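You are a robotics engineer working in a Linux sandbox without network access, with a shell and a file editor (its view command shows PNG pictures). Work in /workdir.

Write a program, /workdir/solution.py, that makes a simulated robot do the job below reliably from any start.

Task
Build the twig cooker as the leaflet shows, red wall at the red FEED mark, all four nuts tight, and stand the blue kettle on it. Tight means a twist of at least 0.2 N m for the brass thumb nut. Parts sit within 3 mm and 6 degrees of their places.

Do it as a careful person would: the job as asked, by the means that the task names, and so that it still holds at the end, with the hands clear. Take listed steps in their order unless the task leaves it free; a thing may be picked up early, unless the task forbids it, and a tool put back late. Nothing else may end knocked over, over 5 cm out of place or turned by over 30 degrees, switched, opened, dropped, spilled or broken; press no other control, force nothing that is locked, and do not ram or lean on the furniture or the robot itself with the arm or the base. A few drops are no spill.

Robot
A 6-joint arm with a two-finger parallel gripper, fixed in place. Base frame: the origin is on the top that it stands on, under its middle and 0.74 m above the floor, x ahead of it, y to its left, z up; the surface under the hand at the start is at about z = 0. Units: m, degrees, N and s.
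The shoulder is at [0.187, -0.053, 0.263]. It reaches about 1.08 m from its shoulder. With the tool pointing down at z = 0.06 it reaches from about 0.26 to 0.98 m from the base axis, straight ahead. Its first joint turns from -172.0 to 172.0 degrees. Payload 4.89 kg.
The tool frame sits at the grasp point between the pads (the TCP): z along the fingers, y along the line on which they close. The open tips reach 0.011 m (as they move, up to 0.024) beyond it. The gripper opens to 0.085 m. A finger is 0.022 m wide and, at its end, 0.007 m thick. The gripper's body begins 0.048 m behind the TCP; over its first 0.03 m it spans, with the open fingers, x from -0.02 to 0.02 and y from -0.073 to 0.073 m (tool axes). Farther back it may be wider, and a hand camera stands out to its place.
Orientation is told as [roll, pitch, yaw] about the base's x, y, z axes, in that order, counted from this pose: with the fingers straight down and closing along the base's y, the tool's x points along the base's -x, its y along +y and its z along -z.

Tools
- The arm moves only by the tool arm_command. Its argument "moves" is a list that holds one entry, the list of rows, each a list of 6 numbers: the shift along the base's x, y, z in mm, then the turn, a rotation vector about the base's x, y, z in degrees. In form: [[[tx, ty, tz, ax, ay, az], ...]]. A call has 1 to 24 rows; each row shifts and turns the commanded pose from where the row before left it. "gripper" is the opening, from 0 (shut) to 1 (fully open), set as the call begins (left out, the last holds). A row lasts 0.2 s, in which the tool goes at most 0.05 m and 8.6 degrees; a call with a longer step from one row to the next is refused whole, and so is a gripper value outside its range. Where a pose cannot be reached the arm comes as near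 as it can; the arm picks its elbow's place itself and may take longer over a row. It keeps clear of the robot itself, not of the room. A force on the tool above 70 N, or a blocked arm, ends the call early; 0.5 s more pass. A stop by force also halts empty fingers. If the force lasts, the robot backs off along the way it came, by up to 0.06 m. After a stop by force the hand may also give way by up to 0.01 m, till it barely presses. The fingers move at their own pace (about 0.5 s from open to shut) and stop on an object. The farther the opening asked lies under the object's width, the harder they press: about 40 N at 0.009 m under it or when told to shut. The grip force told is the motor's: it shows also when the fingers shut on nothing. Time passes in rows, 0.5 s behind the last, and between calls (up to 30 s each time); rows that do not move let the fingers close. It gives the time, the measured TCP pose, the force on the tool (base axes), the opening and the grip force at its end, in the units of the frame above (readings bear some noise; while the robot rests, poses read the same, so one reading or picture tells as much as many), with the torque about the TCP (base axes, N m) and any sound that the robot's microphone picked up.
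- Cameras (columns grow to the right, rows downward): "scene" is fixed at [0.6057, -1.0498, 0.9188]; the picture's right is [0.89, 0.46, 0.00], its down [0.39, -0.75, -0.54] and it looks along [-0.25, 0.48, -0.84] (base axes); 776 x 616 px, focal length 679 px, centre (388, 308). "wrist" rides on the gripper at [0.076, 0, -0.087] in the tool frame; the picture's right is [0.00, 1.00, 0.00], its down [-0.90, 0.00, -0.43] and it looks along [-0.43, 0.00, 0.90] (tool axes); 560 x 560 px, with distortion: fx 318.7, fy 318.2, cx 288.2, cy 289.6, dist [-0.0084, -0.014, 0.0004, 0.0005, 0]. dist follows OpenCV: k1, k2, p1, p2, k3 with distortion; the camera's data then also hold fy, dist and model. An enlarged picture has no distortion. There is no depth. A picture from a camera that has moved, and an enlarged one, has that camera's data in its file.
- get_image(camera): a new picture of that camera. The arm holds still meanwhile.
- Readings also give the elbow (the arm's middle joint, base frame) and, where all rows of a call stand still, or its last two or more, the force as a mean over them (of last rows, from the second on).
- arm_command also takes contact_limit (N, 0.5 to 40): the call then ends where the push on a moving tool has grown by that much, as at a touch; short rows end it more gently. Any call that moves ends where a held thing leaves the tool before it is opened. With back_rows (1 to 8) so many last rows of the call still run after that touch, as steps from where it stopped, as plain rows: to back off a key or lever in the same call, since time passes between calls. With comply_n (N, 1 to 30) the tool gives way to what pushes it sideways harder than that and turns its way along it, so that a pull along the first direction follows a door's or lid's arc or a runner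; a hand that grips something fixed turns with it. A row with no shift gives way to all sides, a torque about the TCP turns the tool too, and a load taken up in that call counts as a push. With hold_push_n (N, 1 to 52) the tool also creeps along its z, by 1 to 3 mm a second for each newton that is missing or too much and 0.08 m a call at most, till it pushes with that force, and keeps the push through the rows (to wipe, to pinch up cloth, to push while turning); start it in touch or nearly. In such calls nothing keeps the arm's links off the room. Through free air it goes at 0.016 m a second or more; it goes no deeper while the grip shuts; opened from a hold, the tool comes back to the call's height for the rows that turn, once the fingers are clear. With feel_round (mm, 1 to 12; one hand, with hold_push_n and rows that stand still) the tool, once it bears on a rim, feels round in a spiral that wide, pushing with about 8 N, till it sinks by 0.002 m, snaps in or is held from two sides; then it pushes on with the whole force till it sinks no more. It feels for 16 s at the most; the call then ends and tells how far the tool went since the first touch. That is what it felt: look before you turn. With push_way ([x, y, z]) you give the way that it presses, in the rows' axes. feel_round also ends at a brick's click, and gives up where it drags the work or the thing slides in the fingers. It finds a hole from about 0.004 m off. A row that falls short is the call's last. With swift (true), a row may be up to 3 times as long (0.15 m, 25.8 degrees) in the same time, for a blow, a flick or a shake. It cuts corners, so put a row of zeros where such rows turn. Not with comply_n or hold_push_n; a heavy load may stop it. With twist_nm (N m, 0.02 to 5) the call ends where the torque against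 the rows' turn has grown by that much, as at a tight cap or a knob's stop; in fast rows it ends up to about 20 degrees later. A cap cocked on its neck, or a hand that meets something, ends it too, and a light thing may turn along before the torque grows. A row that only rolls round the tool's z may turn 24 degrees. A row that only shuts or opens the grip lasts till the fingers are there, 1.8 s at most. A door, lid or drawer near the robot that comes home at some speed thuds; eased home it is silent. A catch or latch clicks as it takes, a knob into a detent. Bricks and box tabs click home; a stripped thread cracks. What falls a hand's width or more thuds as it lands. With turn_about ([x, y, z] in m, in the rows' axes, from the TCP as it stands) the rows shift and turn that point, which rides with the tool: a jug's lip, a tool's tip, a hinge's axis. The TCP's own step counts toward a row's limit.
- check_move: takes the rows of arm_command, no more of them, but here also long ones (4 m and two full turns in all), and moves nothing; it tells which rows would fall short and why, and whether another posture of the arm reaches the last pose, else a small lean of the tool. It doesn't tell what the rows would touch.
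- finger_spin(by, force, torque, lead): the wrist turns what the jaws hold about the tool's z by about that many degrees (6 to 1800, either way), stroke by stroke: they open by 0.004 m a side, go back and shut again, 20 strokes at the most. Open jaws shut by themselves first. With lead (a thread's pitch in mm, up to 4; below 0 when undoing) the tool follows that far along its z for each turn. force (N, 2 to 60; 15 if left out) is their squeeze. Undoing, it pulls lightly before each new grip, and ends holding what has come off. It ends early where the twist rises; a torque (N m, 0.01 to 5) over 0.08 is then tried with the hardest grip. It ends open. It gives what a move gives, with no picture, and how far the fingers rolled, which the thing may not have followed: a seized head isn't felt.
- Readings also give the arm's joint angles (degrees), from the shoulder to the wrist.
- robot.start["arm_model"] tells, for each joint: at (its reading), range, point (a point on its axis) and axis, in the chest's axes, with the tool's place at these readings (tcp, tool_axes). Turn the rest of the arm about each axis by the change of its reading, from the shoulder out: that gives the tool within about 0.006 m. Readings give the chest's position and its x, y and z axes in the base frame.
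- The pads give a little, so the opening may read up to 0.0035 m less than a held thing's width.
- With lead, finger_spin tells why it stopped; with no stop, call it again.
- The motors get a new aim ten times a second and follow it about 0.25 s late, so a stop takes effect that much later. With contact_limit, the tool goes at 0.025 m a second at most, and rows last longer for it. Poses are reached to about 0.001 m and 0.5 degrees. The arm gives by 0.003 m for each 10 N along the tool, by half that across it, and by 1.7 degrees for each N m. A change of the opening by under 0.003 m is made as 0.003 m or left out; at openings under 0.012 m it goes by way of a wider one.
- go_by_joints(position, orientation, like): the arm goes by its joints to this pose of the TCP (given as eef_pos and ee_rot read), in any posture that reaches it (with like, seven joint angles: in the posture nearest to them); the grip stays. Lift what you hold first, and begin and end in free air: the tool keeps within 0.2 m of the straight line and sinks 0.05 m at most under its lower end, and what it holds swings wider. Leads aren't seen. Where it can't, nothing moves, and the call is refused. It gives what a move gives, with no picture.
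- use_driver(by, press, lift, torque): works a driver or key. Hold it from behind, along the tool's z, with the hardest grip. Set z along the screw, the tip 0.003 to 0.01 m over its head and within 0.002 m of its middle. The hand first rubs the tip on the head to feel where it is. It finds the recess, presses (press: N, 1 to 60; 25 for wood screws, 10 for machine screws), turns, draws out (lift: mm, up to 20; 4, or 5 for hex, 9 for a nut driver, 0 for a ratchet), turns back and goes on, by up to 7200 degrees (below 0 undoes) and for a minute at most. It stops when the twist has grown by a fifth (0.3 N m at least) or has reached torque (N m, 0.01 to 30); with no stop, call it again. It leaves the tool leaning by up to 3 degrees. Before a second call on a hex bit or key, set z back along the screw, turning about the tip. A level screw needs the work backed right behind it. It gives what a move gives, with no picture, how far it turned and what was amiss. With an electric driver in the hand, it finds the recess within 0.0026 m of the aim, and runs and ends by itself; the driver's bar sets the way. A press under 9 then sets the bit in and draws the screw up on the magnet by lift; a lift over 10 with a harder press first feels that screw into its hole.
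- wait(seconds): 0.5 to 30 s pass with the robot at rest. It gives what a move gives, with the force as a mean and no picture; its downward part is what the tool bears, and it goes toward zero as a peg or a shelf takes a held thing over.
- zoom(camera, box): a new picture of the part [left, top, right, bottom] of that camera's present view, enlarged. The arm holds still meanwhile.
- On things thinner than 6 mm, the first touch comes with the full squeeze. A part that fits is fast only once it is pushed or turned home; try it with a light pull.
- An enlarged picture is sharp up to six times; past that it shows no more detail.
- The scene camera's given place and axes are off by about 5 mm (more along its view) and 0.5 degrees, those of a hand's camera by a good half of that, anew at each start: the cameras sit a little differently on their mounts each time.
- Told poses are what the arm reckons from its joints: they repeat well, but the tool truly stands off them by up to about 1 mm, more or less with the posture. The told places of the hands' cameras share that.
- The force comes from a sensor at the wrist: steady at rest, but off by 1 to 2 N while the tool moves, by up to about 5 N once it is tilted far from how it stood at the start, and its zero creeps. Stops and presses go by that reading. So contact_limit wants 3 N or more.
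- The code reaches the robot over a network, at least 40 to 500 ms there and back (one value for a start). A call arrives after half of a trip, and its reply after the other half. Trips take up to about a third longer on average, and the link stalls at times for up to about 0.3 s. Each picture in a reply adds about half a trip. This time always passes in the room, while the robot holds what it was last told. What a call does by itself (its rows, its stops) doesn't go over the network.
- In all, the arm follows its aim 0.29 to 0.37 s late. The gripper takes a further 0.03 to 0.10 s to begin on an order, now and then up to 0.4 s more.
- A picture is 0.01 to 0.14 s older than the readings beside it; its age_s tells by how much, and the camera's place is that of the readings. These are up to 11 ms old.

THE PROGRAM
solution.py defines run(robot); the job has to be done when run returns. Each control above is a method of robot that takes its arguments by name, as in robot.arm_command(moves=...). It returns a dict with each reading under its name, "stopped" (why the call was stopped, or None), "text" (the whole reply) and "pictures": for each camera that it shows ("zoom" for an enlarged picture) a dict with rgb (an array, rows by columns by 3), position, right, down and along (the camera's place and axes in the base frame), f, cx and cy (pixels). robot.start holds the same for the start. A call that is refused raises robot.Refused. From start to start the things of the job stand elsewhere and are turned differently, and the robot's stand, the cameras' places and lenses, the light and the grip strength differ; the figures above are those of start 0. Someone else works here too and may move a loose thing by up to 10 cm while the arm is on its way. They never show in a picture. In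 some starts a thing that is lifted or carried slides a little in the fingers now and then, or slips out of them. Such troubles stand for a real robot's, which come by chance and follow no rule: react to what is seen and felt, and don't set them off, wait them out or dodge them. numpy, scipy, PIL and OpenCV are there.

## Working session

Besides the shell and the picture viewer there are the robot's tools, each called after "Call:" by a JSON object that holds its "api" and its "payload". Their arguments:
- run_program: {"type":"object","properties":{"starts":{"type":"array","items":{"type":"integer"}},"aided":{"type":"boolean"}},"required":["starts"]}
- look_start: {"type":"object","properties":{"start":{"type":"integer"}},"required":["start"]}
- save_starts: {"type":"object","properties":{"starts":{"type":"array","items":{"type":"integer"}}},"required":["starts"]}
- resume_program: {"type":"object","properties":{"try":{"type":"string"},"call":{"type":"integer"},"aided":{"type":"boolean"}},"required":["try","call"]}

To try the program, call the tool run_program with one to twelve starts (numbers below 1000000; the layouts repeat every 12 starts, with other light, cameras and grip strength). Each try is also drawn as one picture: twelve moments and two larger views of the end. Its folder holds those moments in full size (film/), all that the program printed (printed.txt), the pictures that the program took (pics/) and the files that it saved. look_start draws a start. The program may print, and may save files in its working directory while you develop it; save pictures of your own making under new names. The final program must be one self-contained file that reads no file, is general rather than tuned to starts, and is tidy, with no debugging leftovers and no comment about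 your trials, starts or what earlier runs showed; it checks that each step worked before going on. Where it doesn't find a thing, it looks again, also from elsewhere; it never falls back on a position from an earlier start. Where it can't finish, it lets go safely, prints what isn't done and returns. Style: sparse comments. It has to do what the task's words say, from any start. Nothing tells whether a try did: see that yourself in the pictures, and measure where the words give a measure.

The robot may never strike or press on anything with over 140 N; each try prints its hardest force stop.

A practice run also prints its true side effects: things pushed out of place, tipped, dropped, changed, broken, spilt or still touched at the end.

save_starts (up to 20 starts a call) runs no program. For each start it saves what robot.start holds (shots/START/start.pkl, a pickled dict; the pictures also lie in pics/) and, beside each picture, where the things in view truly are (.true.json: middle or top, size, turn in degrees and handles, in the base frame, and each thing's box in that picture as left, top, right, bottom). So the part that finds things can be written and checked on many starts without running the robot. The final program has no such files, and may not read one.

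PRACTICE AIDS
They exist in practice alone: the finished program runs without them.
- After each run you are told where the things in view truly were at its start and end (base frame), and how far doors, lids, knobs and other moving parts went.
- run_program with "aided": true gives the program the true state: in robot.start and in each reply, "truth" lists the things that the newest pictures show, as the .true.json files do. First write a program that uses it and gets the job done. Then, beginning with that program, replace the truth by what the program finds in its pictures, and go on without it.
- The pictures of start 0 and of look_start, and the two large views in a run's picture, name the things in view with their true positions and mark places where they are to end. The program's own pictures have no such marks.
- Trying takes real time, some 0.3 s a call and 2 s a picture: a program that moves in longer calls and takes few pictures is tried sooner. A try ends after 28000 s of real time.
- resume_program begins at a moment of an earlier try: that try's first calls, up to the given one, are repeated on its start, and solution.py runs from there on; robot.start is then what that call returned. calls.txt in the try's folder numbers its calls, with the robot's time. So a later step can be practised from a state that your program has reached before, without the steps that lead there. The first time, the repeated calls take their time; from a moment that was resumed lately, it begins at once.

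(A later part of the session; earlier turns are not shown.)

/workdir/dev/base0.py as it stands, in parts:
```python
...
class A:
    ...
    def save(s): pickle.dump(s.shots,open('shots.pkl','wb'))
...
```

```bash
cd /workdir && cat src/c_vision.py src/c_search.py src/d_arm.py src/e_parts.py
```

```text
class View:
    """A picture with its camera's pose, and with the things that hide part of it."""

    def __init__(self, picture, mount=np.eye(4)):
        rgb = picture['rgb']
        self.f, self.centre = picture['f'], np.array([picture['cx'], picture['cy']]) - 0.5
        if picture.get('dist') is not None:
            K = np.array([[self.f, 0, self.centre[0]], [0, self.f, self.centre[1]], [0, 0, 1]])
            told = K * [1, 1, 1]
            told[1, 1] = picture.get('fy', self.f)
            rgb = cv2.undistort(rgb, told, np.array(picture['dist'], float), None, K)
        self.rgb = rgb.astype(np.float32)
        u, _, vt = np.linalg.svd(np.c_[picture['right'], picture['down'], picture['along']])
        self.told = np.eye(4)
        self.told[:3, :3], self.told[:3, 3] = u @ vt, picture['position']
        self.camera, self.blinds = self.told @ mount, []

    def past(self, T, boxes):
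        view = copy.copy(self)
        view.blinds = self.blinds + [(inv(T), boxes)]
        return view

    def project(self, points, camera=None):
        camera = self.camera if camera is None else camera
        q = (points - camera[:3, 3]) @ camera[:3, :3]
        return q[..., :2] / np.maximum(q[..., 2:], 1e-3) * self.f + self.centre

    def sample(self, uv):
        uv = uv.astype(np.float32)
        return cv2.remap(self.rgb, uv[..., 0], uv[..., 1], cv2.INTER_LINEAR, borderMode=cv2.BORDER_REPLICATE)

    def sees(self, points):
        uv = self.project(points)
        seen = ((uv > 4) & (uv < np.array(self.rgb.shape[1::-1]) - 5)).all(-1)
        for back, boxes in self.blinds:
            seen &= ~hidden(apply(back, points), apply(back, self.camera[:3, 3]), boxes)
        return seen

    def outline(self, model, T):
        edges = model(apply(inv(T), self.camera[:3, 3]))
        return edges[self.sees(apply(T, edges[:, :3]))]

    def match(self, edges, T, reach, steps):
        """For each piece of edge: the best step in the picture, its normal and weight, how far it was sought, and
        a millimetre in pixels. It is sought within reach, and no farther than the steps of the pose would move it."""
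        points = apply(T, edges[:, :3])
        millimetre = self.f / 1000 / norm(points - self.camera[:3, 3], axis=1)
        uv, run, out = (self.project(apply(T, edges[:, :3] + d)) for d in (0, edges[:, 3:6] / 2, edges[:, 6:9] * 1e-4))
        run -= uv
        normal = run[:, ::-1] * (1, -1) / (norm(run, axis=1, keepdims=True) + 1e-9)
        normal *= np.sign(((out - uv) * normal).sum(1, keepdims=True))
        play = norm([((self.project(apply(T @ nudge(step), edges[:, :3])) - uv) * normal).sum(1) for step in np.diag(steps)], axis=0)
        near = np.maximum(np.minimum(reach * 1000 * millimetre, play), 2)
        across, along = np.arange(-int(near.max()) - 5, int(near.max()) + 5.1, 0.5), np.linspace(-0.8, 0.8, 7)
        grid = uv[:, None, None] + across[:, None] * normal[:, None, None] + along[:, None, None] * run[:, None, None]
        profile = self.sample(grid.reshape(len(uv), -1, 2)).reshape(len(uv), len(along), -1, 3).mean(1)
        slope = -2 * gaussian_filter1d(profile, 1.8, axis=1, order=1)
        step = np.where(edges[:, 9:].any(1)[:, None], (slope * edges[:, None, 9:]).sum(2), norm(slope, axis=2) * 0.7)
        peak = (step[:, 1:-1] >= step[:, :-2]) & (step[:, 1:-1] > step[:, 2:])
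        j = (peak * step[:, 1:-1].clip(0) ** 0.5 * np.exp(-(across[1:-1] / near[:, None]) ** 2)).argmax(1) + 1
        a, b, c = (step[np.arange(len(j)), j + k] for k in (-1, 0, 1))
        shift = across[j] + np.clip((a - c) / np.minimum(a - 2 * b + c, -1e-6) / 4, -0.5, 0.5)
        return uv + normal * shift[:, None], normal, np.clip((b - 1) / 3, 0, 1), near, millimetre


def fit(views, model, T, spread, reach=0.004, mount=None):
    """Lays a model's edges on the pictures' edges. spread: how far each of the pose's six freedoms may be off.

    Gives the pose and the share of the outline that was met; with mount, also fits the camera's mount.
    """
    spread = np.r_[spread[:3], np.radians(spread[3:])]
    if mount is not None:
        spread = np.r_[spread, 0.003, 0.003, 0.005, 0.006, 0.006, 0.006]
    x, share = np.zeros(len(spread)), 0.0

    def misses(x):
        at, fix = T @ nudge(x * spread), None if mount is None else mount @ nudge((x * spread)[6:])
        return np.concatenate([((view.project(apply(at, points), None if fix is None else view.told @ fix) - uv) * normal).sum(1)
                               for view, points, uv, normal, *_ in found])

    for k in (1, 1, 0.6, 0.35, 0.2, 0.1, 0.1):
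        at, found = T @ nudge(x * spread), []
        for view in views:
            edges = view.outline(model, at)
            if len(edges):
                found.append((view, edges[:, :3], *view.match(edges, at, reach * k, spread[:6] * 2.5 * k)))
        if sum(len(f[1]) for f in found) < 8:
            return (T, 0.0) if mount is None else (T, 0.0, mount)
        weight, near, millimetre = (np.concatenate([f[i] for f in found]) for i in (4, 5, 6))
        for _ in range(3):
            r = misses(x)
            J = np.array([(misses(x + d) - r) / 1e-3 for d in np.eye(len(x)) * 1e-3]).T
            w = weight / ((near / 3) ** 2 + r ** 2)
            x -= np.linalg.solve(J.T * w @ J + np.eye(len(x)), J.T * w @ r + x)
        share = np.mean((abs(misses(x)) < np.maximum(1.5, 0.2 * millimetre)) & (weight > 0.2))
        if mount is not None:
            for view in views:
                view.camera = view.told @ mount @ nudge((x * spread)[6:])
    at = T @ nudge(x * spread)
    return (at, share) if mount is None else (at, share, mount @ nudge((x * spread)[6:]))


def search(views, model, area, half, period, count):
    """The upright poses where the model's outline, seen from above, best meets the pictures' edges.

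    They lie within half (x, y) of the pose area, and their yaws span period degrees.
    """
    edges = model(np.array([0, 0.001, 10.0]))
    size = norm(edges[:, :2], axis=1).max()
    cell = np.clip(size / 36, 0.0015, 0.004)
    pad, (nx, ny) = int(size / cell) + 2, (2 * int(h / cell) + 1 for h in half)
    xs, ys = ((np.arange(n + 2 * pad) - n // 2 - pad) * cell for n in (nx, ny))

    @cache
    def slopes(z, hue):
        grid = apply(area, np.dstack(np.broadcast_arrays(xs, ys[:, None], z)))
        layers, eyes = [], np.zeros(grid.shape[:2], np.float32)
        for view in views:
            seen = cv2.resize(view.sees(grid[::6, ::6]).astype(np.float32), eyes.shape[::-1]) > 0.99
            if seen.any():
                box = tuple(slice(i.min(), i.max() + 1) for i in np.nonzero(seen))
                top = cv2.GaussianBlur(view.sample(view.project(grid[box])) @ np.float32(hue), (0, 0), 0.7)
                gx, gy = (cv2.Sobel(top, -1, *d, scale=-0.125) for d in ((1, 0), (0, 1)))
                strength = np.hypot(gx, gy) + 1e-6
                layers.append((box, gx / strength, gy / strength, np.clip(strength / 5 - 0.2, 0, 1) * seen[box]))
                eyes += seen
        return layers, 255 / np.maximum(eyes, 1)

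    @cache
    def response(z, hue, way):
        layers, scale = slopes(z, hue)
        total, c, s = np.zeros_like(scale), float(np.cos(way * np.pi / 8)), float(np.sin(way * np.pi / 8))
        for box, gx, gy, strength in layers:
            total[box] += cv2.dilate(np.clip((gx * c + gy * s) * 5 - 3.8, 0, 1) * strength, np.ones((2, 2)))
        return (total * scale).astype(np.uint16)

    best, yaws = np.zeros((ny, nx), np.uint16), np.zeros((ny, nx), np.float32)
    for yaw in np.arange(-period / 2, period / 2, min(10, np.degrees(1.5 * cell / size))):
        score = np.zeros((ny, nx), np.uint16)
        for edge in turned(edges, pose(yaw=yaw)):
            j, i = np.rint(edge[:2] / cell + 0.5).astype(int) + pad
            way = round(np.arctan2(edge[7], edge[6]) * 8 / np.pi) % 16
            score += response(round(edge[2], 3), tuple(edge[9:]), way)[i:i + ny, j:j + nx]
        yaws[score > best] = yaw
        best = np.maximum(best, score)
    found = []
    for _ in range(count):
        i, j = np.unravel_index(best.argmax(), best.shape)
        found.append((area @ pose(xs[j + pad], ys[i + pad], 0, yaws[i, j]), best[i, j] / 255 / len(edges)))
        cv2.circle(best, (int(j), int(i)), int(min(size, 0.02) / cell) + 2, 0, -1)
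    return found


MAST = -106.5  # past this angle of the first joint the forearm may meet the mast on the robot's stand


def posture(T):
    """First joint, distance from shoulder to wrist, and last joint for a tool pose."""
    wrist = T[:3, 3] - 0.242 * T[:3, 2] - (0.06, 0, 0.263)
    first = np.arctan2(wrist[1], wrist[0]) - np.arcsin(min(1, 0.134 / norm(wrist[:2])))
    side = np.array([-np.sin(first), np.cos(first), 0])
    out = np.cross(T[:3, 2], side)
    out /= norm(out)
    last = np.arctan2(T[:3, 1] @ out, -T[:3, 0] @ out)
    return np.degrees(first), norm(wrist - 0.1 * out - 0.134 * side), np.degrees(last)


def in_reach(T):
    first, stretch, last = posture(T)
    wrist = T[:3, 3] - 0.242 * T[:3, 2]
    return first > MAST and 0.17 < stretch < 0.808 and abs(last) < 160 and norm(wrist[:2] - (0.06, 0)) > 0.255


def raised(T, height):
    """T lifted to that height, or as near as the arm stretches."""
    lifted = (moved(T, UP * lift) for lift in np.arange(height - T[2, 3], 0, -0.005))
    return next((A for A in lifted if posture(A)[1] < 0.81), T)


def to_polar(T):
    """Distance, bearing and height of the tool, its yaw counted the way that the last joint turns, and its lean."""
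    axis = np.cross(-UP, T[:3, 2])
    lean = axis / (norm(axis) + 1e-12) * np.arccos(np.clip(-T[2, 2], -1, 1))
    yaw = yaw_of(inv(nudge(np.r_[0, 0, 0, lean])) @ T)
    first, _, last = posture(T)
    yaw += 360 * round((first - last - yaw) / 360)
    return np.r_[norm(T[:2, 3]), np.arctan2(T[1, 3], T[0, 3]), T[2, 3], yaw, apply(pose(yaw=-yaw), lean)]


def from_polar(c):
    return pose(c[0] * np.cos(c[1]), c[0] * np.sin(c[1]), c[2], c[3]) @ nudge(np.r_[0, 0, 0, c[4:]]) @ DOWN


class Arm:
    def __init__(self, robot):
        self.robot, self.mount = robot, np.eye(4)
        self.note(robot.start)

    def note(self, reply):
        roll, pitch, yaw = reply['ee_rot']
        self.at = pose(*reply['eef_pos'], yaw, pitch, roll) @ DOWN
        self.force, self.width = np.array(reply['wrist_force']), reply['grip_width']
        self.reply = reply
        return reply.get('stopped')

    def send(self, rows, **options):
        for i in range(0, len(rows), 24):
            stopped = self.note(self.robot.arm_command(moves=[np.array(rows[i:i + 24], float).tolist()], **options))
            log('send', len(rows[i:i + 24]), options, self.at[:3, 3], 'F', self.force, 'M', self.reply['torque'], 'w', self.width, 'stop', stopped)  # DEV
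            if stopped:
                return stopped
        return None

    def rows_to(self, T, pace):
        a, b = to_polar(self.at), to_polar(T)
        d = b - a
        way, turn = norm([d[0], d[1] * max(a[0], b[0]), d[2]]), abs(d[3]) + np.degrees(norm(d[4:]))
        n = int(max(way / pace, turn / 7.5)) + 1
        steps = np.r_[0.5, np.ones(n), 0.5] if n > 2 else np.ones(n)
        path = [self.at] + [from_polar(a + d * t) for t in np.cumsum(steps) / steps.sum()]
        return [np.r_[(B - A)[:3, 3] * 1000, turn_between(A, B)] for A, B in zip(path, path[1:])]

    def go(self, T, pace=0.035, **options):
        for _ in range(4):
            stopped = self.send(self.rows_to(T, pace), **options)
            if stopped:
                break
            if norm(self.at[:3, 3] - T[:3, 3]) < 0.005 and norm(turn_between(self.at, T)) < 2:
                return
        raise Trouble(f'the arm did not get to {T[:3, 3].round(3)}: {stopped}')

    def rise(self, height):
        """Goes up, and swings away from the mast."""
        while True:
            self.move(UP * max(0, height - self.at[2, 3]), 0.035)
            if posture(self.at)[0] > MAST + 3:
                return
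            self.go(pose(0.06, yaw=3) @ pose(-0.06) @ self.at)

    def travel(self, T, height, **options):
        """Up to height, across and down."""
        start, end = raised(self.at, height), raised(T, height)
        if start[2, 3] > self.at[2, 3] + 0.003:
            self.go(start)
        self.go(end, **options)
        if end[2, 3] > T[2, 3] + 0.001:
            self.go(T)

    def shift(self, way, step, **options):
        n = int(np.ceil(norm(way) / step - 1e-6)) or 1
        return self.send([np.r_[np.array(way) * 1000 / n, 0, 0, 0]] * n, **options)

    def move(self, way, step):
        stopped = self.shift(way, step)
        if stopped:
            raise Trouble(stopped)

    def roll(self, angle, first=(0, 0, 0), sink=0.0, pace=23.5, **options):
        """Shifts by first while the fingers move, then turns about the tool's axis."""
        n = int(abs(angle) / pace) + 1
        rows = [np.r_[np.array(first) * 1000, 0, 0, 0]] * bool(np.any(first)) + [np.zeros(6)]
        return self.send(rows + [np.r_[0, 0, -sink * 1000 / n, self.at[:3, 2] * angle / n]] * n, **options)

    def line_up(self, T, point, within):
        """Brings a point that rides with the tool to its place, from above, so that the joints' play is taken up."""
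        for tries in range(8):
            off, turn = apply(T, point) - apply(self.at, point), turn_between(self.at, T)
            if tries and norm(off[:2]) < within and norm(turn) < 0.35 and abs(off[2]) < 0.002:
                break
            turn *= norm(turn) > 0.2
            off -= np.cross(np.radians(turn), self.at[:3, :3] @ point)
            gain = 1 if tries < 2 else 0.7
            first = np.r_[off * gain * 1000 + UP * 6, turn * gain]
            n = int(max(norm(first[:3]) / 30, norm(first[3:]) / 6)) + 1
            stopped = self.send([first / n] * n + [(0, 0, -2, 0, 0, 0)] * 3)
            if stopped:
                raise Trouble(stopped)
        log('lined up', tries, off * 1000, turn)  # DEV

    def grip(self, width):
        self.send([np.zeros(6)] * 2, gripper=float(np.clip(width / 0.085, 0, 1)))

    def look(self, points=None):
        """A picture from the hand, enlarged round the points."""
        box = [0, 0, 560, 560]
        if points is not None:
            q = apply(inv(self.at @ CAMERA), points)
            uv = np.clip(q[:, :2] / np.maximum(q[:, 2:], 0.01) * 319 + 289, 0, 560)
            half = np.clip(np.ptp(uv, axis=0).max() / 2 + 14, 60, 280)
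            middle = np.clip((uv.min(0) + uv.max(0)) / 2, half, 560 - half)
            box = [int(v) for v in np.r_[middle - half, middle + half]]
        if box[2] - box[0] > 500:
            picture = self.robot.get_image(camera='wrist')['pictures']['wrist']
        else:
            picture = self.robot.zoom(camera='wrist', box=box)['pictures']['zoom']
        keep(picture, self)  # DEV
        return View(picture, self.mount).past(self.at, hand_boxes(self.width)[:-2])

    def sight(self, point, distance, last=None, tip=0):
        """The handiest tool pose from which the camera sees the point from that far, the last joint near last."""
        last = posture(self.at)[2] if last is None else last
        bearing, options = np.degrees(np.arctan2(point[1], point[0] - 0.06)), []
        for lean in (0, 15, -15, 30, -30, 45):
            for turn in range(-150, 151, 15):
                T = pose(*point, bearing, -lean) @ pose(yaw=-15 - turn, pitch=-tip) @ DOWN
                T = T @ pose(pitch=-14) @ pose(z=-distance) @ pose(pitch=14) @ pose(*-CAMERA[:3, 3])
                if in_reach(T):
                    options.append((abs(lean) / 15 + abs(posture(T)[2] - last) / 50, T))
        if not options:
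            raise Trouble(f'the camera cannot be brought over {point.round(2)}')
        return min(options, key=lambda option: option[0])[1]


@dataclass(eq=False)
class Part:
    name: str
    count: int
    edges: object       # outline where it waits
    held: object        # outline in the fingers and in its place
    rest: float         # height of its underside where it waits
    period: float       # turn that leaves it looking the same
    boxes: np.ndarray
    width: float        # between the pads
    grasps: list
    unseen: float = 0   # how far it may slide in the fingers without the camera telling

    def between(self, width):
        return abs(width - self.width) < 0.0015 + self.width / 8

    def points(self, T):
        return apply(T, filled(self.boxes))


def grasps(spots, z, depth, leans=(0, 10, -10, 20, -20), rolls=(0,)):
    """Tool poses in a part's frame with the point (x, y, z) that deep between the pads; spots hold x, y and yaw."""
    return [pose(x, y, z, yaw, 0, roll) @ pose(pitch=-lean) @ DOWN @ pose(z=depth - 0.024)
            for x, y, yaw in spots for lean in leans for roll in rolls]


def across(step, x=0.0):
    return [(x, 0, yaw) for yaw in range(0, 360, step)]


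def along_rim(radius, bearings):
    return [(radius * np.cos(np.radians(a)), radius * np.sin(np.radians(a)), a + side) for a in bearings for side in (90, -90)]


POST = Part('post', 4, post_edges, held_post_edges, 0.012, 90, block(0.01, 0.01, 0, 0.1), 0.02,
            grasps(across(90), 0.085, 0.016, (0, 8, -8, 16, -16, 22, 28, 34, 40)))
PAN = Part('ash pan', 1, pan_edges, pan_rim_edges, 0, 10, block(0.055, 0.055, 0, 0.024), 0.003,
           grasps(along_rim(0.056, range(0, 360, 15)), 0.016, 0.009, (0, 12, -12)))
GRATE = Part('grate', 1, grate_edges, grate_edges, 0, 180, np.r_[block(0.055, 0.055, 0, 0.009), block(0.014, 0.014, 0.009, 0.027)],
             0.028, grasps(across(15), 0.02, 0.007))
WALL = Part('vented wall', 3, wall_edges, held_wall_edges, 0.01, 180, block(0.058, 0.001, 0, 0.099), 0.002,
            grasps(across(180), 0.085, 0.014, (0, 10, -10, 20, -20, 30, -30)), 0.025)
FEED_WALL = Part('feed wall', 1, feed_wall_edges, held_wall_edges, 0.01, 180, WALL.boxes, 0.002, WALL.grasps, 0.025)
PLATE = Part('top plate', 1, plate_edges, near_plate_edges, 0, 90, np.r_[block(0.078, 0.078, 0, 0.003), block(0.044, 0.044, 0.003, 0.019)],
             0.0055, grasps(along_rim(0.0438, range(45, 360, 90)), 0.012, 0.007, (0, 10, -10)))
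NUT = Part('nut', 4, nut_edges, nut_edges, 0, 10, block(0.012, 0.012, 0, 0.0175), 0.025,
           grasps(across(15), 0.012, 0.007, (0,)) + grasps(across(30), 0.012, 0.005, (14, -14)) + grasps(across(30), 0.012, 0.002, (28, -28)))
LOW_BAR = Part('bar with its notch up', 1, bar_edges, held_bar_edges, 0.01, 180, block(0.06, 0.0015, 0, 0.024), 0.003,
               grasps(across(180), 0.018, 0.006, (0, 10, -10)), 0.013)
TOP_BAR = Part('bar with its notch down', 1, bar_edges, held_bar_edges, 0.01, 180, LOW_BAR.boxes, 0.003,
               grasps([(-0.021, 0, 180), (0.021, 0, 0)], 0.018, 0.006, (0, 10, -10)), 0.013)
KETTLE = Part('kettle', 1, kettle_edges, kettle_edges, 0, 360,
              np.r_[block(0.05, 0.05, 0, 0.06), block(0.045, 0.007, 0.06, 0.119), block(0.012, 0.007, 0.03, 0.062, 0.062)],
              0.014, grasps(across(180), 0.112, 0.016, (0, 10, -10, 20, -20, 30, -30), (0, 12, -12, 24, -24)))
BARS = (TOP_BAR, LOW_BAR)
KINDS = [(POST,), (PAN,), (GRATE,), (FEED_WALL,), (WALL,), (PLATE,), (NUT,), BARS, (KETTLE,)]
PARTS = [part for kind in KINDS for part in kind]

HEARTH_BOXES = np.vstack([block(0.088, 0.099, 0, FLOOR, y=-0.011)] + [block(0.003, 0.003, FLOOR, ROD_TOP, x, y) for x, y in RODS])
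STAND = block(0.05, 0.215, 0.068, 0.102, 0.102)  # the front of the robot's own stand

# The leaflet's steps: the part, its place in the hearth's frame (x, y, z, yaw), and how far over that it starts to go in.
STEPS = ([(POST, (x, y, FLOOR, 0), ROD_TOP - FLOOR) for x, y in RODS]
         + [(PAN, (0, 0, FLOOR, 0), 0), (GRATE, (0, 0, FLOOR + 0.018, 0), 0.007)]
         + [(WALL, (x, y, FLOOR, yaw), 0.1) for x, y, yaw in ((0, ROD, 0), (-ROD, 0, 90), (ROD, 0, 90))]
         + [(FEED_WALL, (0, -ROD, FLOOR, 0), 0.1), (PLATE, (0, 0, POST_TOP, 0), ROD_TOP - POST_TOP)]
         + [(NUT, (x, y, PLATE_TOP, 0), ROD_TOP - PLATE_TOP) for x, y in RODS]
         + [(LOW_BAR, (0, 0, 0.1225, 0), 0.008), (TOP_BAR, (0, 0, 0.1225, 90), 0.024), (KETTLE, (0, 0, 0.1465, 0), 0)])
```

```bash
cd /workdir && cat src/e_z_job.py src/z_run.py src/dev.py
```

```text
# How far a pose may be off: x, y, z in metres, then the turns about them in degrees.
ON_TABLE = (0.005, 0.005, 0.0005, 0.01, 0.01, 3)
IN_PLACE = (0.0015, 0.0015, 0.002, 0.3, 0.3, 1.5)
IN_HAND = (0.0015, 0.0006, 0.002, 1, 1.5, 0.3)
SHEET_IN_HAND = (0.0001, 0.0006, 0.005, 0.4, 0.01, 0.3)
SEEN = 0.5  # share of an outline that has to be met
THREAD, PITCH, SWING = 0.006, 0.001, 165  # a nut's way on its thread, its pitch, and half a stroke of the wrist


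class Job:
    def __init__(self, robot):
        self.robot, self.arm = robot, Arm(robot)
        self.hearth = self.rack = None
        self.loose, self.built = [], []   # parts with their poses: in the base frame, and in the hearth's
        self.part = self.hold = None      # what the fingers hold, and its pose in the tool frame
        self.origin = self.place = None   # where that was taken, and where in the hearth's frame it goes
        self.tried = []                   # the grasps of this step so far

    def count(self, part):
        return sum(p is part for p, _ in self.built)

    def forget(self, part):
        self.loose = [(p, T) for p, T in self.loose if p is not part]

    # Finding things

    def past_cooker(self, view, parts=PARTS):
        for part, place in self.built:
            if part in parts:
                view = view.past(self.hearth @ place, part.boxes)
        return view.past(self.arm.at @ self.hold, self.part.boxes) if self.part else view

    def landmarks(self):
        """The outline by which the cooker is known at this stage, and the parts that may hide it."""
        if self.count(TOP_BAR):
            return screwed_edges, BARS
        return (closed_edges, (NUT, LOW_BAR)) if self.count(PLATE) else (hearth_edges, PARTS)

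    def spot_hearth(self):
        """Finds the hearth from afar, with a hint from the scene camera where its last place is no help."""
        arm, H = self.arm, self.hearth
        model, period = (self.landmarks()[0], 90) if self.count(PLATE) else (base_edges, 360)
        for tries, last in enumerate((0, 70, -70, 0, 110, -110)):
            if self.hearth is None or tries > 2:
                scene = View(self.robot.get_image(camera='scene')['pictures']['scene'])
                H = search([scene], base_edges, np.eye(4), (1, 1), 360, 1)[0][0]
            arm.travel(arm.sight(H[:3, 3] + UP * 0.04, 0.48 if self.part else 0.42, last), 0.38)
            view = self.past_cooker(arm.look(), ())
            T, share = fit([view], model, search([view], model, H, (0.15, 0.15), period, 1)[0][0], ON_TABLE, 0.006)
            tag(model.__name__, T, share, 'spot hearth')  # DEV
            if share > SEEN:
                self.hearth = T
                return
        raise Trouble('the hearth is not to be found')

    def measure_hearth(self):
        """Measures the bare hearth from several sides, and with it how the hand's camera sits."""
        arm, side = self.arm, np.sign(posture(self.arm.at)[2]) or 1
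        self.spot_hearth()
        views, H = [], self.hearth
        for last, distance, tip in ((0, 0.42, 0), (100, 0.3, 0), (100, 0.27, 20), (0, 0.25, 0), (-100, 0.27, 20), (-100, 0.33, -15)):
            arm.travel(arm.sight(H[:3, 3] + UP * 0.04, distance, last * side, tip), 0)
            views.append(arm.look(apply(H, filled(HEARTH_BOXES * 1.2, 1))))
        H, share, mount = fit(views, hearth_edges, H, (0.01, 0.01, 0.001, 0.05, 0.05, 3), 0.008, np.eye(4))
        tag('hearth', H, share, show(mount))  # DEV
        if share < 0.75:
            raise Trouble('the views of the hearth do not agree')
        self.hearth, arm.mount = H, mount

    def refit_hearth(self):
        """Whether the hearth is still about where it was; follows it if it has crept."""
        model, hiding = self.landmarks()
        view = self.past_cooker(self.arm.look(), hiding)
        if len(view.outline(model, self.hearth)) < 12:
            return True
        H, share = fit([view], model, self.hearth, (0.0015, 0.0015, 0.0002, 0.01, 0.01, 0.5), 0.003)
        tag(model.__name__, H, share, 'hearth ' + show(inv(self.hearth) @ H))  # DEV
        if share > SEEN:
            self.hearth = H
        return share > SEEN

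    def spot(self, views, part, area, half, period, count):
        """The best places of a part in these pictures."""
        area, found, kept = pose(*area[:2, 3], part.rest, yaw_of(area)), [], []
        for T, score in search(views, part.edges, area, half, period, count + 4 + self.count(part)):
            T, share = fit(views, part.edges, T, ON_TABLE, 0.006)
            found.append((share + score / 2, share, T))
        for _, share, T in sorted(found, key=lambda f: -f[0]):
            log('spot', part.name, show(T), round(share, 2), round(_, 2))  # DEV
            others = kept + [other for _, other in self.loose]
            if share > 0.65 and apart(T, self.hearth) > 0.095 and all(apart(T, other) > 0.02 for other in others):
                kept.append(T)
        return kept[:count]

    def survey(self, y, distance):
        """Finds all the parts that are still to be fitted."""
        arm, views, self.loose = self.arm, [], []
        for x in (0.38, 0.15, -0.15, -0.38):
            try:
                T = arm.sight(apply(self.hearth, (x, y, 0)), distance)
            except Trouble:
                continue
            arm.travel(T, 0.3)
            views.append(self.past_cooker(arm.look()))
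        for kind in KINDS:
            wanted, found = [p for p in kind for _ in range(p.count - self.count(p))], []
            if wanted and self.rack is not None and kind in ((WALL,), BARS):
                found = self.spot(views, kind[0], self.rack, (0.008, 0.3), 8, len(wanted))
            if len(found) < len(wanted):
                found = max(found, self.spot(views, kind[0], self.hearth, (0.65, 0.5), kind[0].period, len(wanted)), key=len)
            if found and kind[0] is FEED_WALL:
                self.rack = found[0]
            self.loose += zip(wanted, found)

    def nearest(self, part):
        for y, distance in ((-0.07, 0.47), (-0.2, 0.4), (0.1, 0.44)):
            if not any(p is part for p, _ in self.loose):
                self.survey(y, distance)
        waiting = [i for i, (p, _) in enumerate(self.loose) if p is part]
        if not waiting:
            raise Trouble(f'the {part.name} is not to be found')
        return min(waiting, key=lambda i: norm(self.loose[i][1][:2, 3]))

    def recheck(self, i, spread):
        """Looks whether a loose part is still there."""
        part, P = self.loose[i]
        view = self.arm.look(part.points(P))
        P, share = fit([view], part.edges if part.unseen or P[2, 3] < part.rest + 0.004 else part.held, P, spread, 1.3 * spread[0])
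        tag(part.edges.__name__, P, share)  # DEV
        if share < SEEN:
            self.forget(part)
            raise Trouble(f'the {part.name} is not where it was')
        self.loose[i] = part, P
        return P, view

    def refit_hold(self):
        """Measures how the part sits in the fingers, where it may have slid down; gives how far it has moved."""
        part, old, tool = self.part, self.hold, self.arm.at
        view = self.arm.look(np.vstack([part.points(moved(tool @ old, -UP * sink)) for sink in (0, 0.025)]))

        def in_tool(eye):
            return turned(part.held(apply(inv(old), eye)), old)

        def best(starts):
            fits = [fit([view], in_tool, T, SHEET_IN_HAND if part.unseen else IN_HAND) for T in starts]
            return max(fits, key=lambda f: f[1] - 3 * norm((f[0] - tool)[:3, 3]) - 0.01 * norm(turn_between(tool, f[0])))

        slid = [moved(tool, -UP * sink) for sink in np.arange(0, 0.026, 0.012 if part.unseen else 0.004)]
        T, share = best([T @ pose(y=y) for T in slid for y in (0, 0.001, -0.001)])
        if share < 0.7 and not part.unseen:
            log('first', share, show(inv(tool) @ T))  # DEV
            T, share = best([T @ pose(x, pitch=pitch) for T in [T] + slid[:5] for x in (0, 0.004, -0.004) for pitch in (0, 4, -4, 8, -8)])
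        hold = inv(tool) @ T @ old
        if part.unseen:
            hold[[0, 2], 3] = old[[0, 2], 3]
        tag(part.held.__name__, tool @ hold, share, 'in hand ' + show(inv(tool) @ T))  # DEV
        if share < SEEN:
            raise Trouble(f'the {part.name} is not in the fingers as it should be')
        self.hold = hold
        return norm((hold - old)[:3, 3])

    # Taking and carrying

    def plan(self, part, P, places):
        """The grasp, and the one of the equal places, that the arm reaches with most room and least lean."""
        cooker = np.vstack([apply(self.hearth, filled(HEARTH_BOXES))] + [p.points(self.hearth @ T) for p, T in self.built])
        around = np.vstack([cooker, filled(STAND)] + [p.points(T) for p, T in self.loose if T is not P])
        options, opening = [], part.width + 0.016
        for G in part.grasps:
            take = P @ G
            if not (in_reach(take) and in_reach(moved(take, UP * 0.14))):
                continue
            cost = (1 + G[2, 2]) * 60 + max(0, 0.012 - clearance(take, opening, around)) * 2000 + abs(posture(take)[2]) / 200
            cost += 10 * sum(apart(T, take) < 0.005 and norm(turn_between(T, take)) < 12 for T in self.tried)
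            for place in places:
                put = self.hearth @ place @ G
                if in_reach(put) and in_reach(moved(put, UP * 0.14)):
                    behind = max(0, -put[:3, 2] @ self.hearth[:3, 1] - 0.3)  # the leaflet stands there
                    tight = max(0, 0.008 - clearance(put, opening, cooker)) * 2000
                    options.append((cost + tight + behind * 30 + abs(posture(put)[2]) / 200, G, place))
        if not options:
            self.forget(part)
            raise Trouble(f'the {part.name} is out of reach')
        cost, G, place = min(options, key=lambda option: option[0])
        log('plan', part.name, round(cost, 2), show(G), show(place), np.round(posture(P @ G), 2), np.round(posture(self.hearth @ place @ G), 2), round(clearance(P @ G, opening, around), 4), round(clearance(self.hearth @ place @ G, opening, cooker), 4))  # DEV
        return G, place

    def safe_height(self, T):
        """The height of the tool, turned like T, at which hand and load pass over everything."""
        points, top = filled(hand_boxes(self.arm.width), 1), 0.175 if self.count(LOW_BAR) else 0.16
        if self.part:
            points = np.vstack([points, self.part.points(self.hold @ pose(z=-self.part.unseen))])
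        return top - min((points @ A[2, :3]).min() for A in (T, self.arm.at))

    def take(self, part, places):
        arm, i = self.arm, self.nearest(part)
        P = self.loose[i][1]
        G, self.place = self.plan(part, P, places)
        height = max(self.safe_height(P @ G), (P @ G)[2, 3] + 0.04)
        arm.travel(moved(P @ G, UP * (height - (P @ G)[2, 3])), height, gripper=(part.width + 0.016) / 0.085)
        P, view = self.recheck(i, ON_TABLE)
        if part is LOW_BAR and not notch_up(view, P):
            self.loose = [(BARS[p is TOP_BAR] if p in BARS else p, T) for p, T in self.loose]
            raise Trouble('this is the other bar')
        arm.go(moved(P @ G, UP * 0.03), 0.005, contact_limit=6)
        P, _ = self.recheck(i, ON_TABLE)
        self.tried.append(P @ G)
        arm.go(P @ G, 0.005, contact_limit=6)
        P, _ = self.recheck(i, (0.002, 0.002, 0.0005, 0.01, 0.01, 1))
        arm.grip(0)
        if not part.between(arm.width):
            raise Trouble(f'the fingers missed the {part.name}')
        log('hold vs nominal', show(inv(arm.at) @ P @ G), 'grip', arm.reply['gripper_force'], arm.width)  # DEV
        del self.loose[i], self.tried[-1]
        self.part, self.origin, self.hold = part, P, inv(G)
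        self.hold[[0, 2], 3] = (inv(arm.at) @ P)[[0, 2], 3]
        self.lift()

    def lift(self):
        """Lifts the part, first drawing it out if it stands under the robot's stand."""
        points = self.part.points(self.origin)
        out = STAND[0, 1, 0] + 0.012 - points[abs(points[:, 1]) < STAND[0, 1, 1] + 0.01, 0].min(initial=1)
        if out > 0:
            self.arm.move(UP * 0.004, 0.002)
            self.arm.move((out, 0, 0), 0.005)
            self.origin = moved(self.origin, (out, 0, 0))
        self.arm.move(UP * 0.04, 0.005)
        self.refit_hold()

    def let_go(self, part):
        arm = self.arm
        arm.grip(part.width + 0.016)
        self.part = None
        arm.go(moved(arm.at, UP * max(0.06, self.safe_height(arm.at) - arm.at[2, 3])))

    # Placing

    def tool_for(self, above):
        return moved(self.hearth @ self.place @ inv(self.hold), UP * above)

    def above(self):
        return (self.arm.at @ self.hold - self.hearth @ self.place)[2, 3]

    def aim(self, entry):
        arm, over = self.arm, entry + 0.005 + self.part.unseen
        for tries in range(2):
            if tries:
                self.spot_hearth()
            T = self.tool_for(over + 0.025)
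            arm.travel(T, self.safe_height(T))
            self.refit_hold()
            if self.refit_hearth():
                break
        if self.part is NUT:
            view = self.past_cooker(arm.look(apply(self.hearth @ self.place, filled(block(0.02, 0.02, 0, 0.05), 1))), [NUT])
            H, share = fit([view], rod_edges, self.hearth, (0.001, 0.001, 0.0002, 0.01, 0.01, 0.01), 0.002)
            tag('rod_edges', H, share, 'hearth ' + show(inv(self.hearth) @ H))  # DEV
            self.hearth = H if share > SEEN else self.hearth
        for _ in range(2):
            arm.line_up(self.tool_for(over), self.hold[:3, 3], 0.0003)
            if self.refit_hold() < 0.0012:
                break

    def lower(self, entry):
        """Lowers the part till it bears, feeling for the way in where it meets a rim. Tells whether it is surely home."""
        arm, part = self.arm, self.part
        seat = THREAD if part is NUT else 0
        stopped = arm.shift(-UP * (self.above() - max(entry - 0.008, seat)), 0.0008, contact_limit=4)
        for tries in range(3):
            if not stopped and self.above() > seat + 0.008 + part.unseen:
                stopped = arm.shift(-UP * (self.above() - seat - 0.004 - part.unseen), 0.004, contact_limit=8)
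            stopped = stopped or arm.shift(-UP * (self.above() - seat + 0.008), 0.001, contact_limit=6)
            log('bottom', show(inv(self.hearth) @ arm.at @ self.hold))  # DEV
            if not part.between(arm.width):
                raise Trouble(f'the {part.name} has left the fingers')
            if self.above() > seat + 0.0025 and not part.unseen:
                self.refit_hold()
            if self.above() < seat + 0.0025 + (0.002 if part in BARS else part.unseen) or tries == 2:
                break
            arm.send([np.zeros(6)] * 3, hold_push_n=6, feel_round=2 if part.unseen else 3, push_way=[0, 0, -1])
            stopped = None
        if self.above() > seat + 0.0025 + part.unseen:
            raise Trouble(f'the {part.name} does not go in')
        return self.above() < seat + 0.0025

    def inspect(self, part, sure):
        """Where the part sits and whether that is its place. In doubt, it turns the camera to other sides."""
        arm, place, views = self.arm, self.hearth @ self.place, []
        model, middle = part.edges if part.unseen else part.held, (0, 0, part.boxes[0, 1, 2])
        seat, way = THREAD if part is NUT else 0, -np.sign(posture(arm.at)[2] + 1e-6)
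        for tries in range(3):
            if tries:
                arm.roll(70 * way, pace=8)
            views.append(self.past_cooker(arm.look(part.points(place))))
            starts = [moved(place, UP * (seat + up)) for up in ((0, 0.005, -0.005, 0.01) if tries else (0,))]
            T, share = max((fit(views, model, T, IN_PLACE) for T in starts), key=lambda f: f[1] - 10 * abs((f[0] - starts[0])[2, 3]))
            off = apply(T, middle) - apply(starts[0], middle)
            tag(model.__name__, T, share, 'placed ' + show(inv(place) @ T))  # DEV
            good = share > SEEN and norm(off[:2]) < 0.0025 and off[2] < 0.0035
            if good and (sure or tries):
                break
            log('NOTE second look')  # DEV
        return T if share > SEEN else None, good

    def screw(self, N):
        """Runs the nut down in strokes of the wrist, then tightens it."""
        arm, seat, opening = self.arm, self.hearth @ self.place, (NUT.width + 0.011) / 0.085
        T = pose(*N[:3, 3], yaw_of(arm.at)) @ NUT.grasps[0]
        arm.go(moved(T, UP * 0.03), gripper=opening)
        arm.go(T, 0.005, contact_limit=6)
        for _ in range(12):
            arm.roll(-SWING - posture(arm.at)[2], gripper=opening)
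            N, share = fit([arm.look(NUT.points(N))], nut_edges, N, (0.002, 0.002, 0.003, 0.01, 0.01, 0.01))
            tag('nut_edges', N, share, 'placed ' + show(inv(self.hearth) @ N) + ' tool ' + show(inv(arm.at) @ N))  # DEV
            if share < SEEN or apart(N, seat) > 0.004:
                raise Trouble('the nut is not on its rod')
            off = (N @ NUT.grasps[0] - arm.at)[:3, 3]
            stopped = arm.roll(2 * SWING, first=off * 0.7, sink=PITCH * SWING / 180, gripper=0, twist_nm=0.22)
            if stopped and N[2, 3] < seat[2, 3] + 0.002:
                break
        for twist in (0.3, 0.25, 0.22) if N[2, 3] < seat[2, 3] + 0.002 else ():
            arm.roll(-60 - posture(arm.at)[2], gripper=opening)
            if 'torque grew' in (arm.roll(60, pace=4, gripper=0, twist_nm=twist) or ''):
                self.let_go(NUT)
                return
        raise Trouble('the nut does not come tight')

    def accept(self, part, sure):
        """Checks the part in its place, and screws it down if it is a nut."""
        T, good = self.inspect(part, sure)
        self.loose = [(p, A) for p, A in self.loose if A is not self.origin]
        if not good:
            self.forget(part)
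            self.loose += [(part, T)] * (T is not None)
            self.place = None
            raise Trouble(f'the {part.name} is not in its place')
        if part is NUT:
            self.screw(T)
        self.built.append((part, self.place))

    def install(self, part, place, entry):
        if self.part is None and self.place is not None and apart(self.arm.at, self.hearth @ self.place) < 0.08:
            return self.accept(part, False)
        if self.part is None:
            self.take(part, [pose(*place) @ pose(yaw=turn) for turn in np.arange(0, 360, max(part.period, 30))])
        self.aim(entry)
        sure = self.lower(entry)
        self.let_go(part)
        self.accept(part, sure)

    # When a step does not work

    def back_off(self):
        arm = self.arm
        if self.part and not self.part.between(arm.width):
            self.loose.append((self.part, self.origin))
            self.part = None
        if not self.part and arm.reply['gripper_force'] > 5:
            arm.grip(arm.width + 0.016)
        arm.shift(UP * max(0.02, self.safe_height(arm.at) - arm.at[2, 3]), 0.01)

    def persist(self, action, *arguments):
        self.place, self.tried = None, []
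        for left in range(8, -1, -1):
            try:
                return action(*arguments)
            except (Trouble, self.robot.Refused) as trouble:
                log('TROUBLE', trouble)  # DEV
                print(f'{trouble}; trying again' if left else trouble)
                self.back_off()
                self.arm.look()  # DEV
                log('truth', [(t['name'], t['centre'], t['yaw'], t['tilt']) for t in TRUTH if t['tilt'] or arguments and arguments[0].name.split()[-1] in t['name']])  # DEV
                if len(self.tried) == 2 and not self.part:
                    self.loose = []
        raise Trouble('giving up')

    def withdraw(self):
        """Sets down what is still held where it was taken, and takes the hand clear."""
        arm = self.arm
        if self.part:
            T = moved(self.origin @ inv(self.hold), UP * 0.04)
            arm.travel(T, self.safe_height(T))
            arm.shift(-UP * 0.05, 0.001, contact_limit=5)
            self.let_go(self.part)
        arm.shift(UP * max(0, 0.38 - arm.at[2, 3]), 0.03)


def run(robot):
    job = Job(robot)
    try:
        job.arm.rise(0.38)
        job.persist(job.measure_hearth)
        for step in STEPS:
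            job.persist(job.install, *step)
        print('The cooker is built and the kettle stands on it.')
    except (Trouble, robot.Refused) as trouble:
        print(f'{trouble}. Not done:', ', '.join(part.name for part, _, _ in STEPS[len(job.built):]))
    try:
        job.withdraw()
    except (Trouble, robot.Refused) as trouble:
        print(f'Could not withdraw: {trouble}')
import pickle, os, base64
np.set_printoptions(precision=4, suppress=True, linewidth=200, legacy='1.25')
SHOTS = []
CALLS = [0, 0.0]
LOG = []


def log(*a):
    LOG.append(f'[{CALLS[0]} {CALLS[1]:.0f}s] ' + ' '.join(str(x) for x in a))


def show(T):
    return f'({T[0,3]*1000:.2f} {T[1,3]*1000:.2f} {T[2,3]*1000:.2f} | ' + ' '.join(f'{v:.2f}' for v in Rotation.from_matrix(T[:3, :3]).as_euler('xyz', degrees=True)) + ')'


def keep(picture, arm):
    d = {k: v for k, v in picture.items() if k != 'rgb'}
    SHOTS.append(dict(picture=d, mount=arm.mount, tool=arm.at, width=arm.width, call=CALLS[0], fits=[], jpg=cv2.imencode('.jpg', picture['rgb'], [cv2.IMWRITE_JPEG_QUALITY, 96, cv2.IMWRITE_JPEG_SAMPLING_FACTOR, 0x111111])[1]))


TRUTH = []
HALF = dict(post=0.05, pan=0.012, grate=0.0135, wall=0.0495, plate=0.0093, nut=0.009, bar=0.012, kettle=0.06)


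def tag(name, T, share=None, note=''):
    for key, half in HALF.items():
        things = [t for t in TRUTH if key in t['name'] and key in name]
        if things:
            c = apply(T, (0.0105 * (key == 'kettle'), 0, half))
            t = min(things, key=lambda t: norm(t['centre'] - c))
            note += f" TRUE {((t['centre'] - c) * 1000).round(1)} tilt {t['tilt']}"
    log('fit', name, show(T), share if share is None else round(share, 2), 'shot', len(SHOTS) - 1, note)
    if SHOTS:
        SHOTS[-1]['fits'].append((name, T, share))


class Counted:
    def __init__(self, robot):
        self._r = robot
        self.start, self.Refused = robot.start, robot.Refused

    def __getattr__(self, name):
        def call(**k):
            CALLS[0] += 1
            r = getattr(self._r, name)(**k)
            CALLS[1] = r.get('time_s', CALLS[1])
            if r.get('truth') is not None and r.get('pictures'):
                t = r['truth']
                if not TRUTH: log('truth format', str(t)[:300])
                if isinstance(t, dict): t = t.get('things') or [x for v in t.values() for x in (v['things'] if isinstance(v, dict) else v)]
                TRUTH[:] = [x for x in t if 'centre' in x and 'tilt' in x]
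            extra = [l for l in r['text'].split('\n') if l.split(':')[0] not in KNOWN]
            if extra and name not in ('zoom', 'get_image', 'check_move'):
                log('   >>', name, ' | '.join(extra)[:600])
            return r
        return call


KNOWN = {'time_s', 'eef_pos', 'ee_rot', 'wrist_force', 'torque', 'grip_width', 'gripper_force', 'joint angles', 'elbow', 'chest position', 'chest axes', "joints allow a turn about the tool's z of"}
STATES = {}


def checkpoint(job, k):
    log('CHECKPOINT', k)
    STATES[k] = pickle.dumps(dict(call=CALLS[0], mount=job.arm.mount, hearth=job.hearth, rack=job.rack, loose=[(p.name, T) for p, T in job.loose], built=[(p.name, T) for p, T in job.built]))


def dump():
    pickle.dump(SHOTS, open('shots.pkl', 'wb'))
    pickle.dump(STATES, open('states.pkl', 'wb'))
    open('log.txt', 'w').write('\n'.join(LOG) + '\n')
```

```bash
cd /workdir && ls; ls runs | tail -20; ls runs/015_start24 runs/015_start24/film; ls v | head -50; ls dev
```

```text
dev
mk.py
mont.py
pics
runs
shots
solution.py
src
src_v1
src_v2
start0
v
012_start29
012_start30
012_start31
012_start32
012_start33
012_start34
012_start35
014_start2
015_start24
015_start26
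015_start29
015_start30
015_start31
015_start36
015_start37
015_start39
015_start40
015_start44
015_start45
015_start46
runs/015_start24:
calls.txt
film
film.png
log.txt
pics
printed.txt
shots.pkl
solution.py
states.pkl

runs/015_start24/film:
00_0s.png
01_30s.png
02_74s.png
03_114s.png
04_169s.png
05_239s.png
06_378s.png
07_529s.png
08_694s.png
09_814s.png
10_956s.png
11_1087s.png
a.png
b.png
c.png
d.png
base0.py
cur.py
e1.py
e2.py
e3.py
e4.py
e5.py
fix0.npy
lg.py
m1.py
m2.py
m3.py
m4.py
m5.py
m6.py
m7.py
m8.py
m9.py
main.py
ov.py
sh.py
sm.py
sol_012.py
st.py
t1.py
t2.py
t3.py
t4.py
t5.py
t6.py
t7.py
t8.py
t9.py
u1.py
v0.py
```

View /workdir/runs/015_start24/film.png

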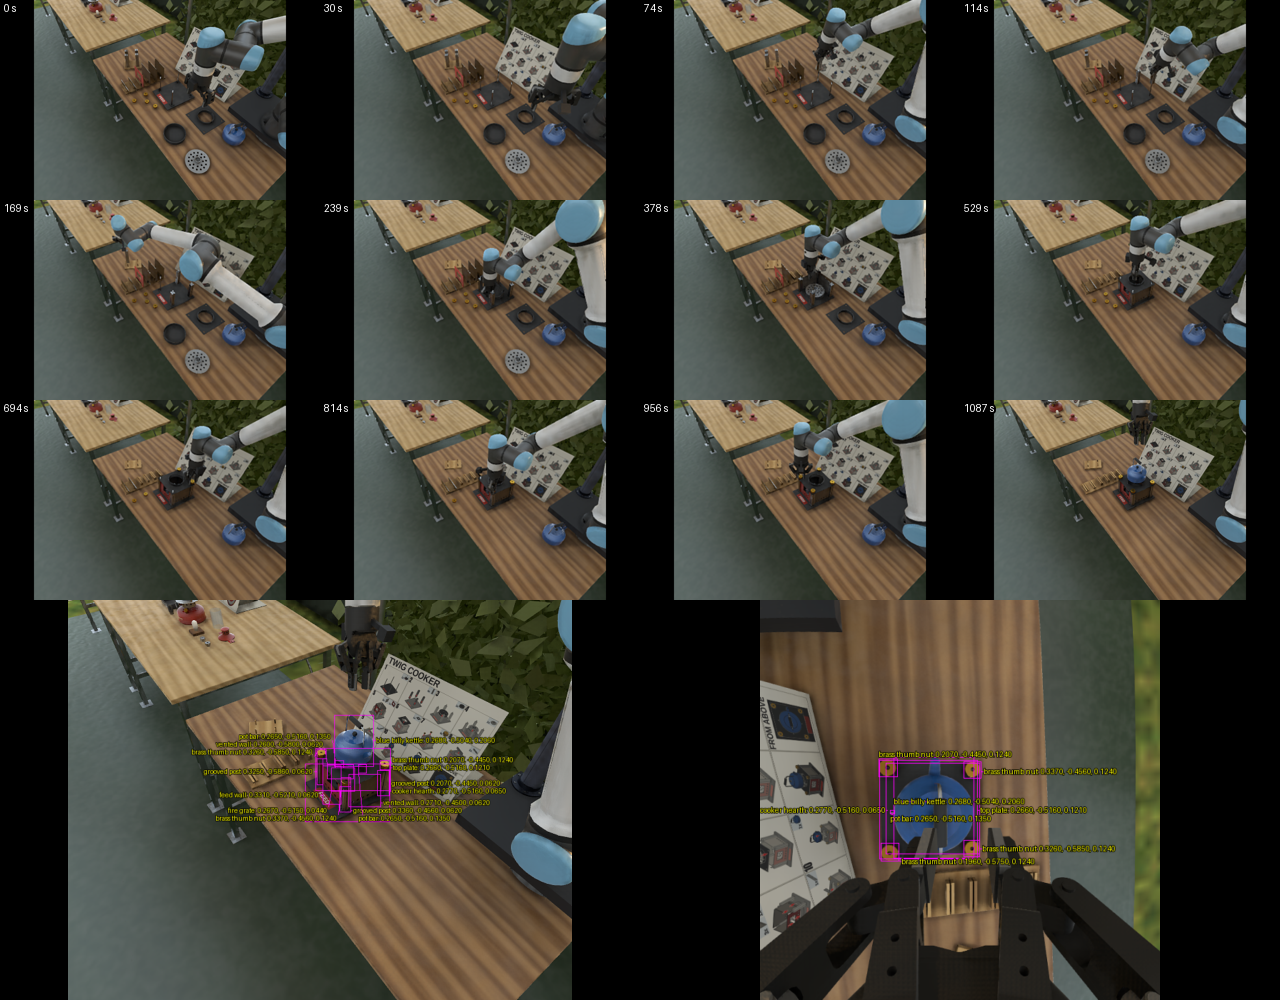

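```bash
cd /workdir && ls runs | head -30; ls runs/001*/pics | head -40; ls pics | head
```

```text
002_start0
003_start10
004_start0
005_start0
006_start0
007_start0
008_start0
008_start1
008_start10
008_start11
008_start2
008_start3
008_start4
008_start5
008_start6
008_start7
008_start8
008_start9
009_start12
009_start15
009_start6
010_start15
011_start15
012_start24
012_start25
012_start26
012_start27
012_start28
012_start29
012_start30ls: cannot access 'runs/001*/pics': No such file or directory
```

```bash
cd /workdir && for r in 002_start0 003_start10 004_start0; do echo $r; ls runs/$r runs/$r/pics | head -60 | tr '\n' ' '; echo; done
```

```text
002_start0
runs/002_start0: calls.txt film film.png pics printed.txt solution.py  runs/002_start0/pics: 000_scene.json 000_scene.png 000_wrist.json 000_wrist.png 001_zoom.json 001_zoom.png 002_zoom.json 002_zoom.png 003_zoom.json 003_zoom.png 004_zoom.json 004_zoom.png 005_zoom.json 005_zoom.png 006_zoom.json 006_zoom.png 007_zoom.json 007_zoom.png 008_zoom.json 008_zoom.png 009_zoom.json 009_zoom.png 010_zoom.json 010_zoom.png 
003_start10
runs/003_start10: calls.txt film film.png pics printed.txt solution.py  runs/003_start10/pics: 000_scene.json 000_scene.png 000_wrist.json 000_wrist.png 001_zoom.json 001_zoom.png 002_zoom.json 002_zoom.png 003_zoom.json 003_zoom.png 004_zoom.json 004_zoom.png 005_zoom.json 005_zoom.png 006_zoom.json 006_zoom.png 007_zoom.json 007_zoom.png 008_zoom.json 008_zoom.png 009_zoom.json 009_zoom.png 010_zoom.json 010_zoom.png 011_zoom.json 011_zoom.png 012_zoom.json 012_zoom.png 
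004_start0
runs/004_start0: calls.txt film film.png pics printed.txt shots.pkl solution.py  runs/004_start0/pics: 000_scene.json 000_scene.png 000_wrist.json 000_wrist.png 003_wrist.json 003_wrist.png 006_zoom.json 006_zoom.png 008_zoom.json 008_zoom.png 011_zoom.json 011_zoom.png 012_wrist.json 012_wrist.png 014_zoom.json 014_zoom.png 015_wrist.json 015_wrist.png 
```

```bash
cd /workdir && python -c "
from PIL import Image
import glob
fs=sorted(glob.glob('runs/002_start0/pics/0*_zoom.png'))+sorted(glob.glob('runs/003_start10/pics/0*_zoom.png'))
W=Image.new('RGB',(6*260,4*260))
for i,f in enumerate(fs):
    im=Image.open(f).convert('RGB'); print(f,im.size); im.thumbnail((260,260)); W.paste(im,(i%6*260,i//6*260))
W.save('v/a.png')
"
```

```text
runs/002_start0/pics/001_zoom.png (776, 616)
runs/002_start0/pics/002_zoom.png (776, 616)
runs/002_start0/pics/003_zoom.png (776, 616)
runs/002_start0/pics/004_zoom.png (776, 616)
runs/002_start0/pics/005_zoom.png (776, 616)
runs/002_start0/pics/006_zoom.png (776, 616)
runs/002_start0/pics/007_zoom.png (776, 616)
runs/002_start0/pics/008_zoom.png (776, 616)
runs/002_start0/pics/009_zoom.png (776, 616)
runs/002_start0/pics/010_zoom.png (776, 616)
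runs/003_start10/pics/001_zoom.png (776, 616)
runs/003_start10/pics/002_zoom.png (776, 616)
runs/003_start10/pics/003_zoom.png (776, 616)
runs/003_start10/pics/004_zoom.png (776, 616)
runs/003_start10/pics/005_zoom.png (776, 616)
runs/003_start10/pics/006_zoom.png (776, 616)
runs/003_start10/pics/007_zoom.png (776, 616)
runs/003_start10/pics/008_zoom.png (776, 616)
runs/003_start10/pics/009_zoom.png (776, 616)
runs/003_start10/pics/010_zoom.png (776, 616)
runs/003_start10/pics/011_zoom.png (776, 616)
runs/003_start10/pics/012_zoom.png (776, 616)
```

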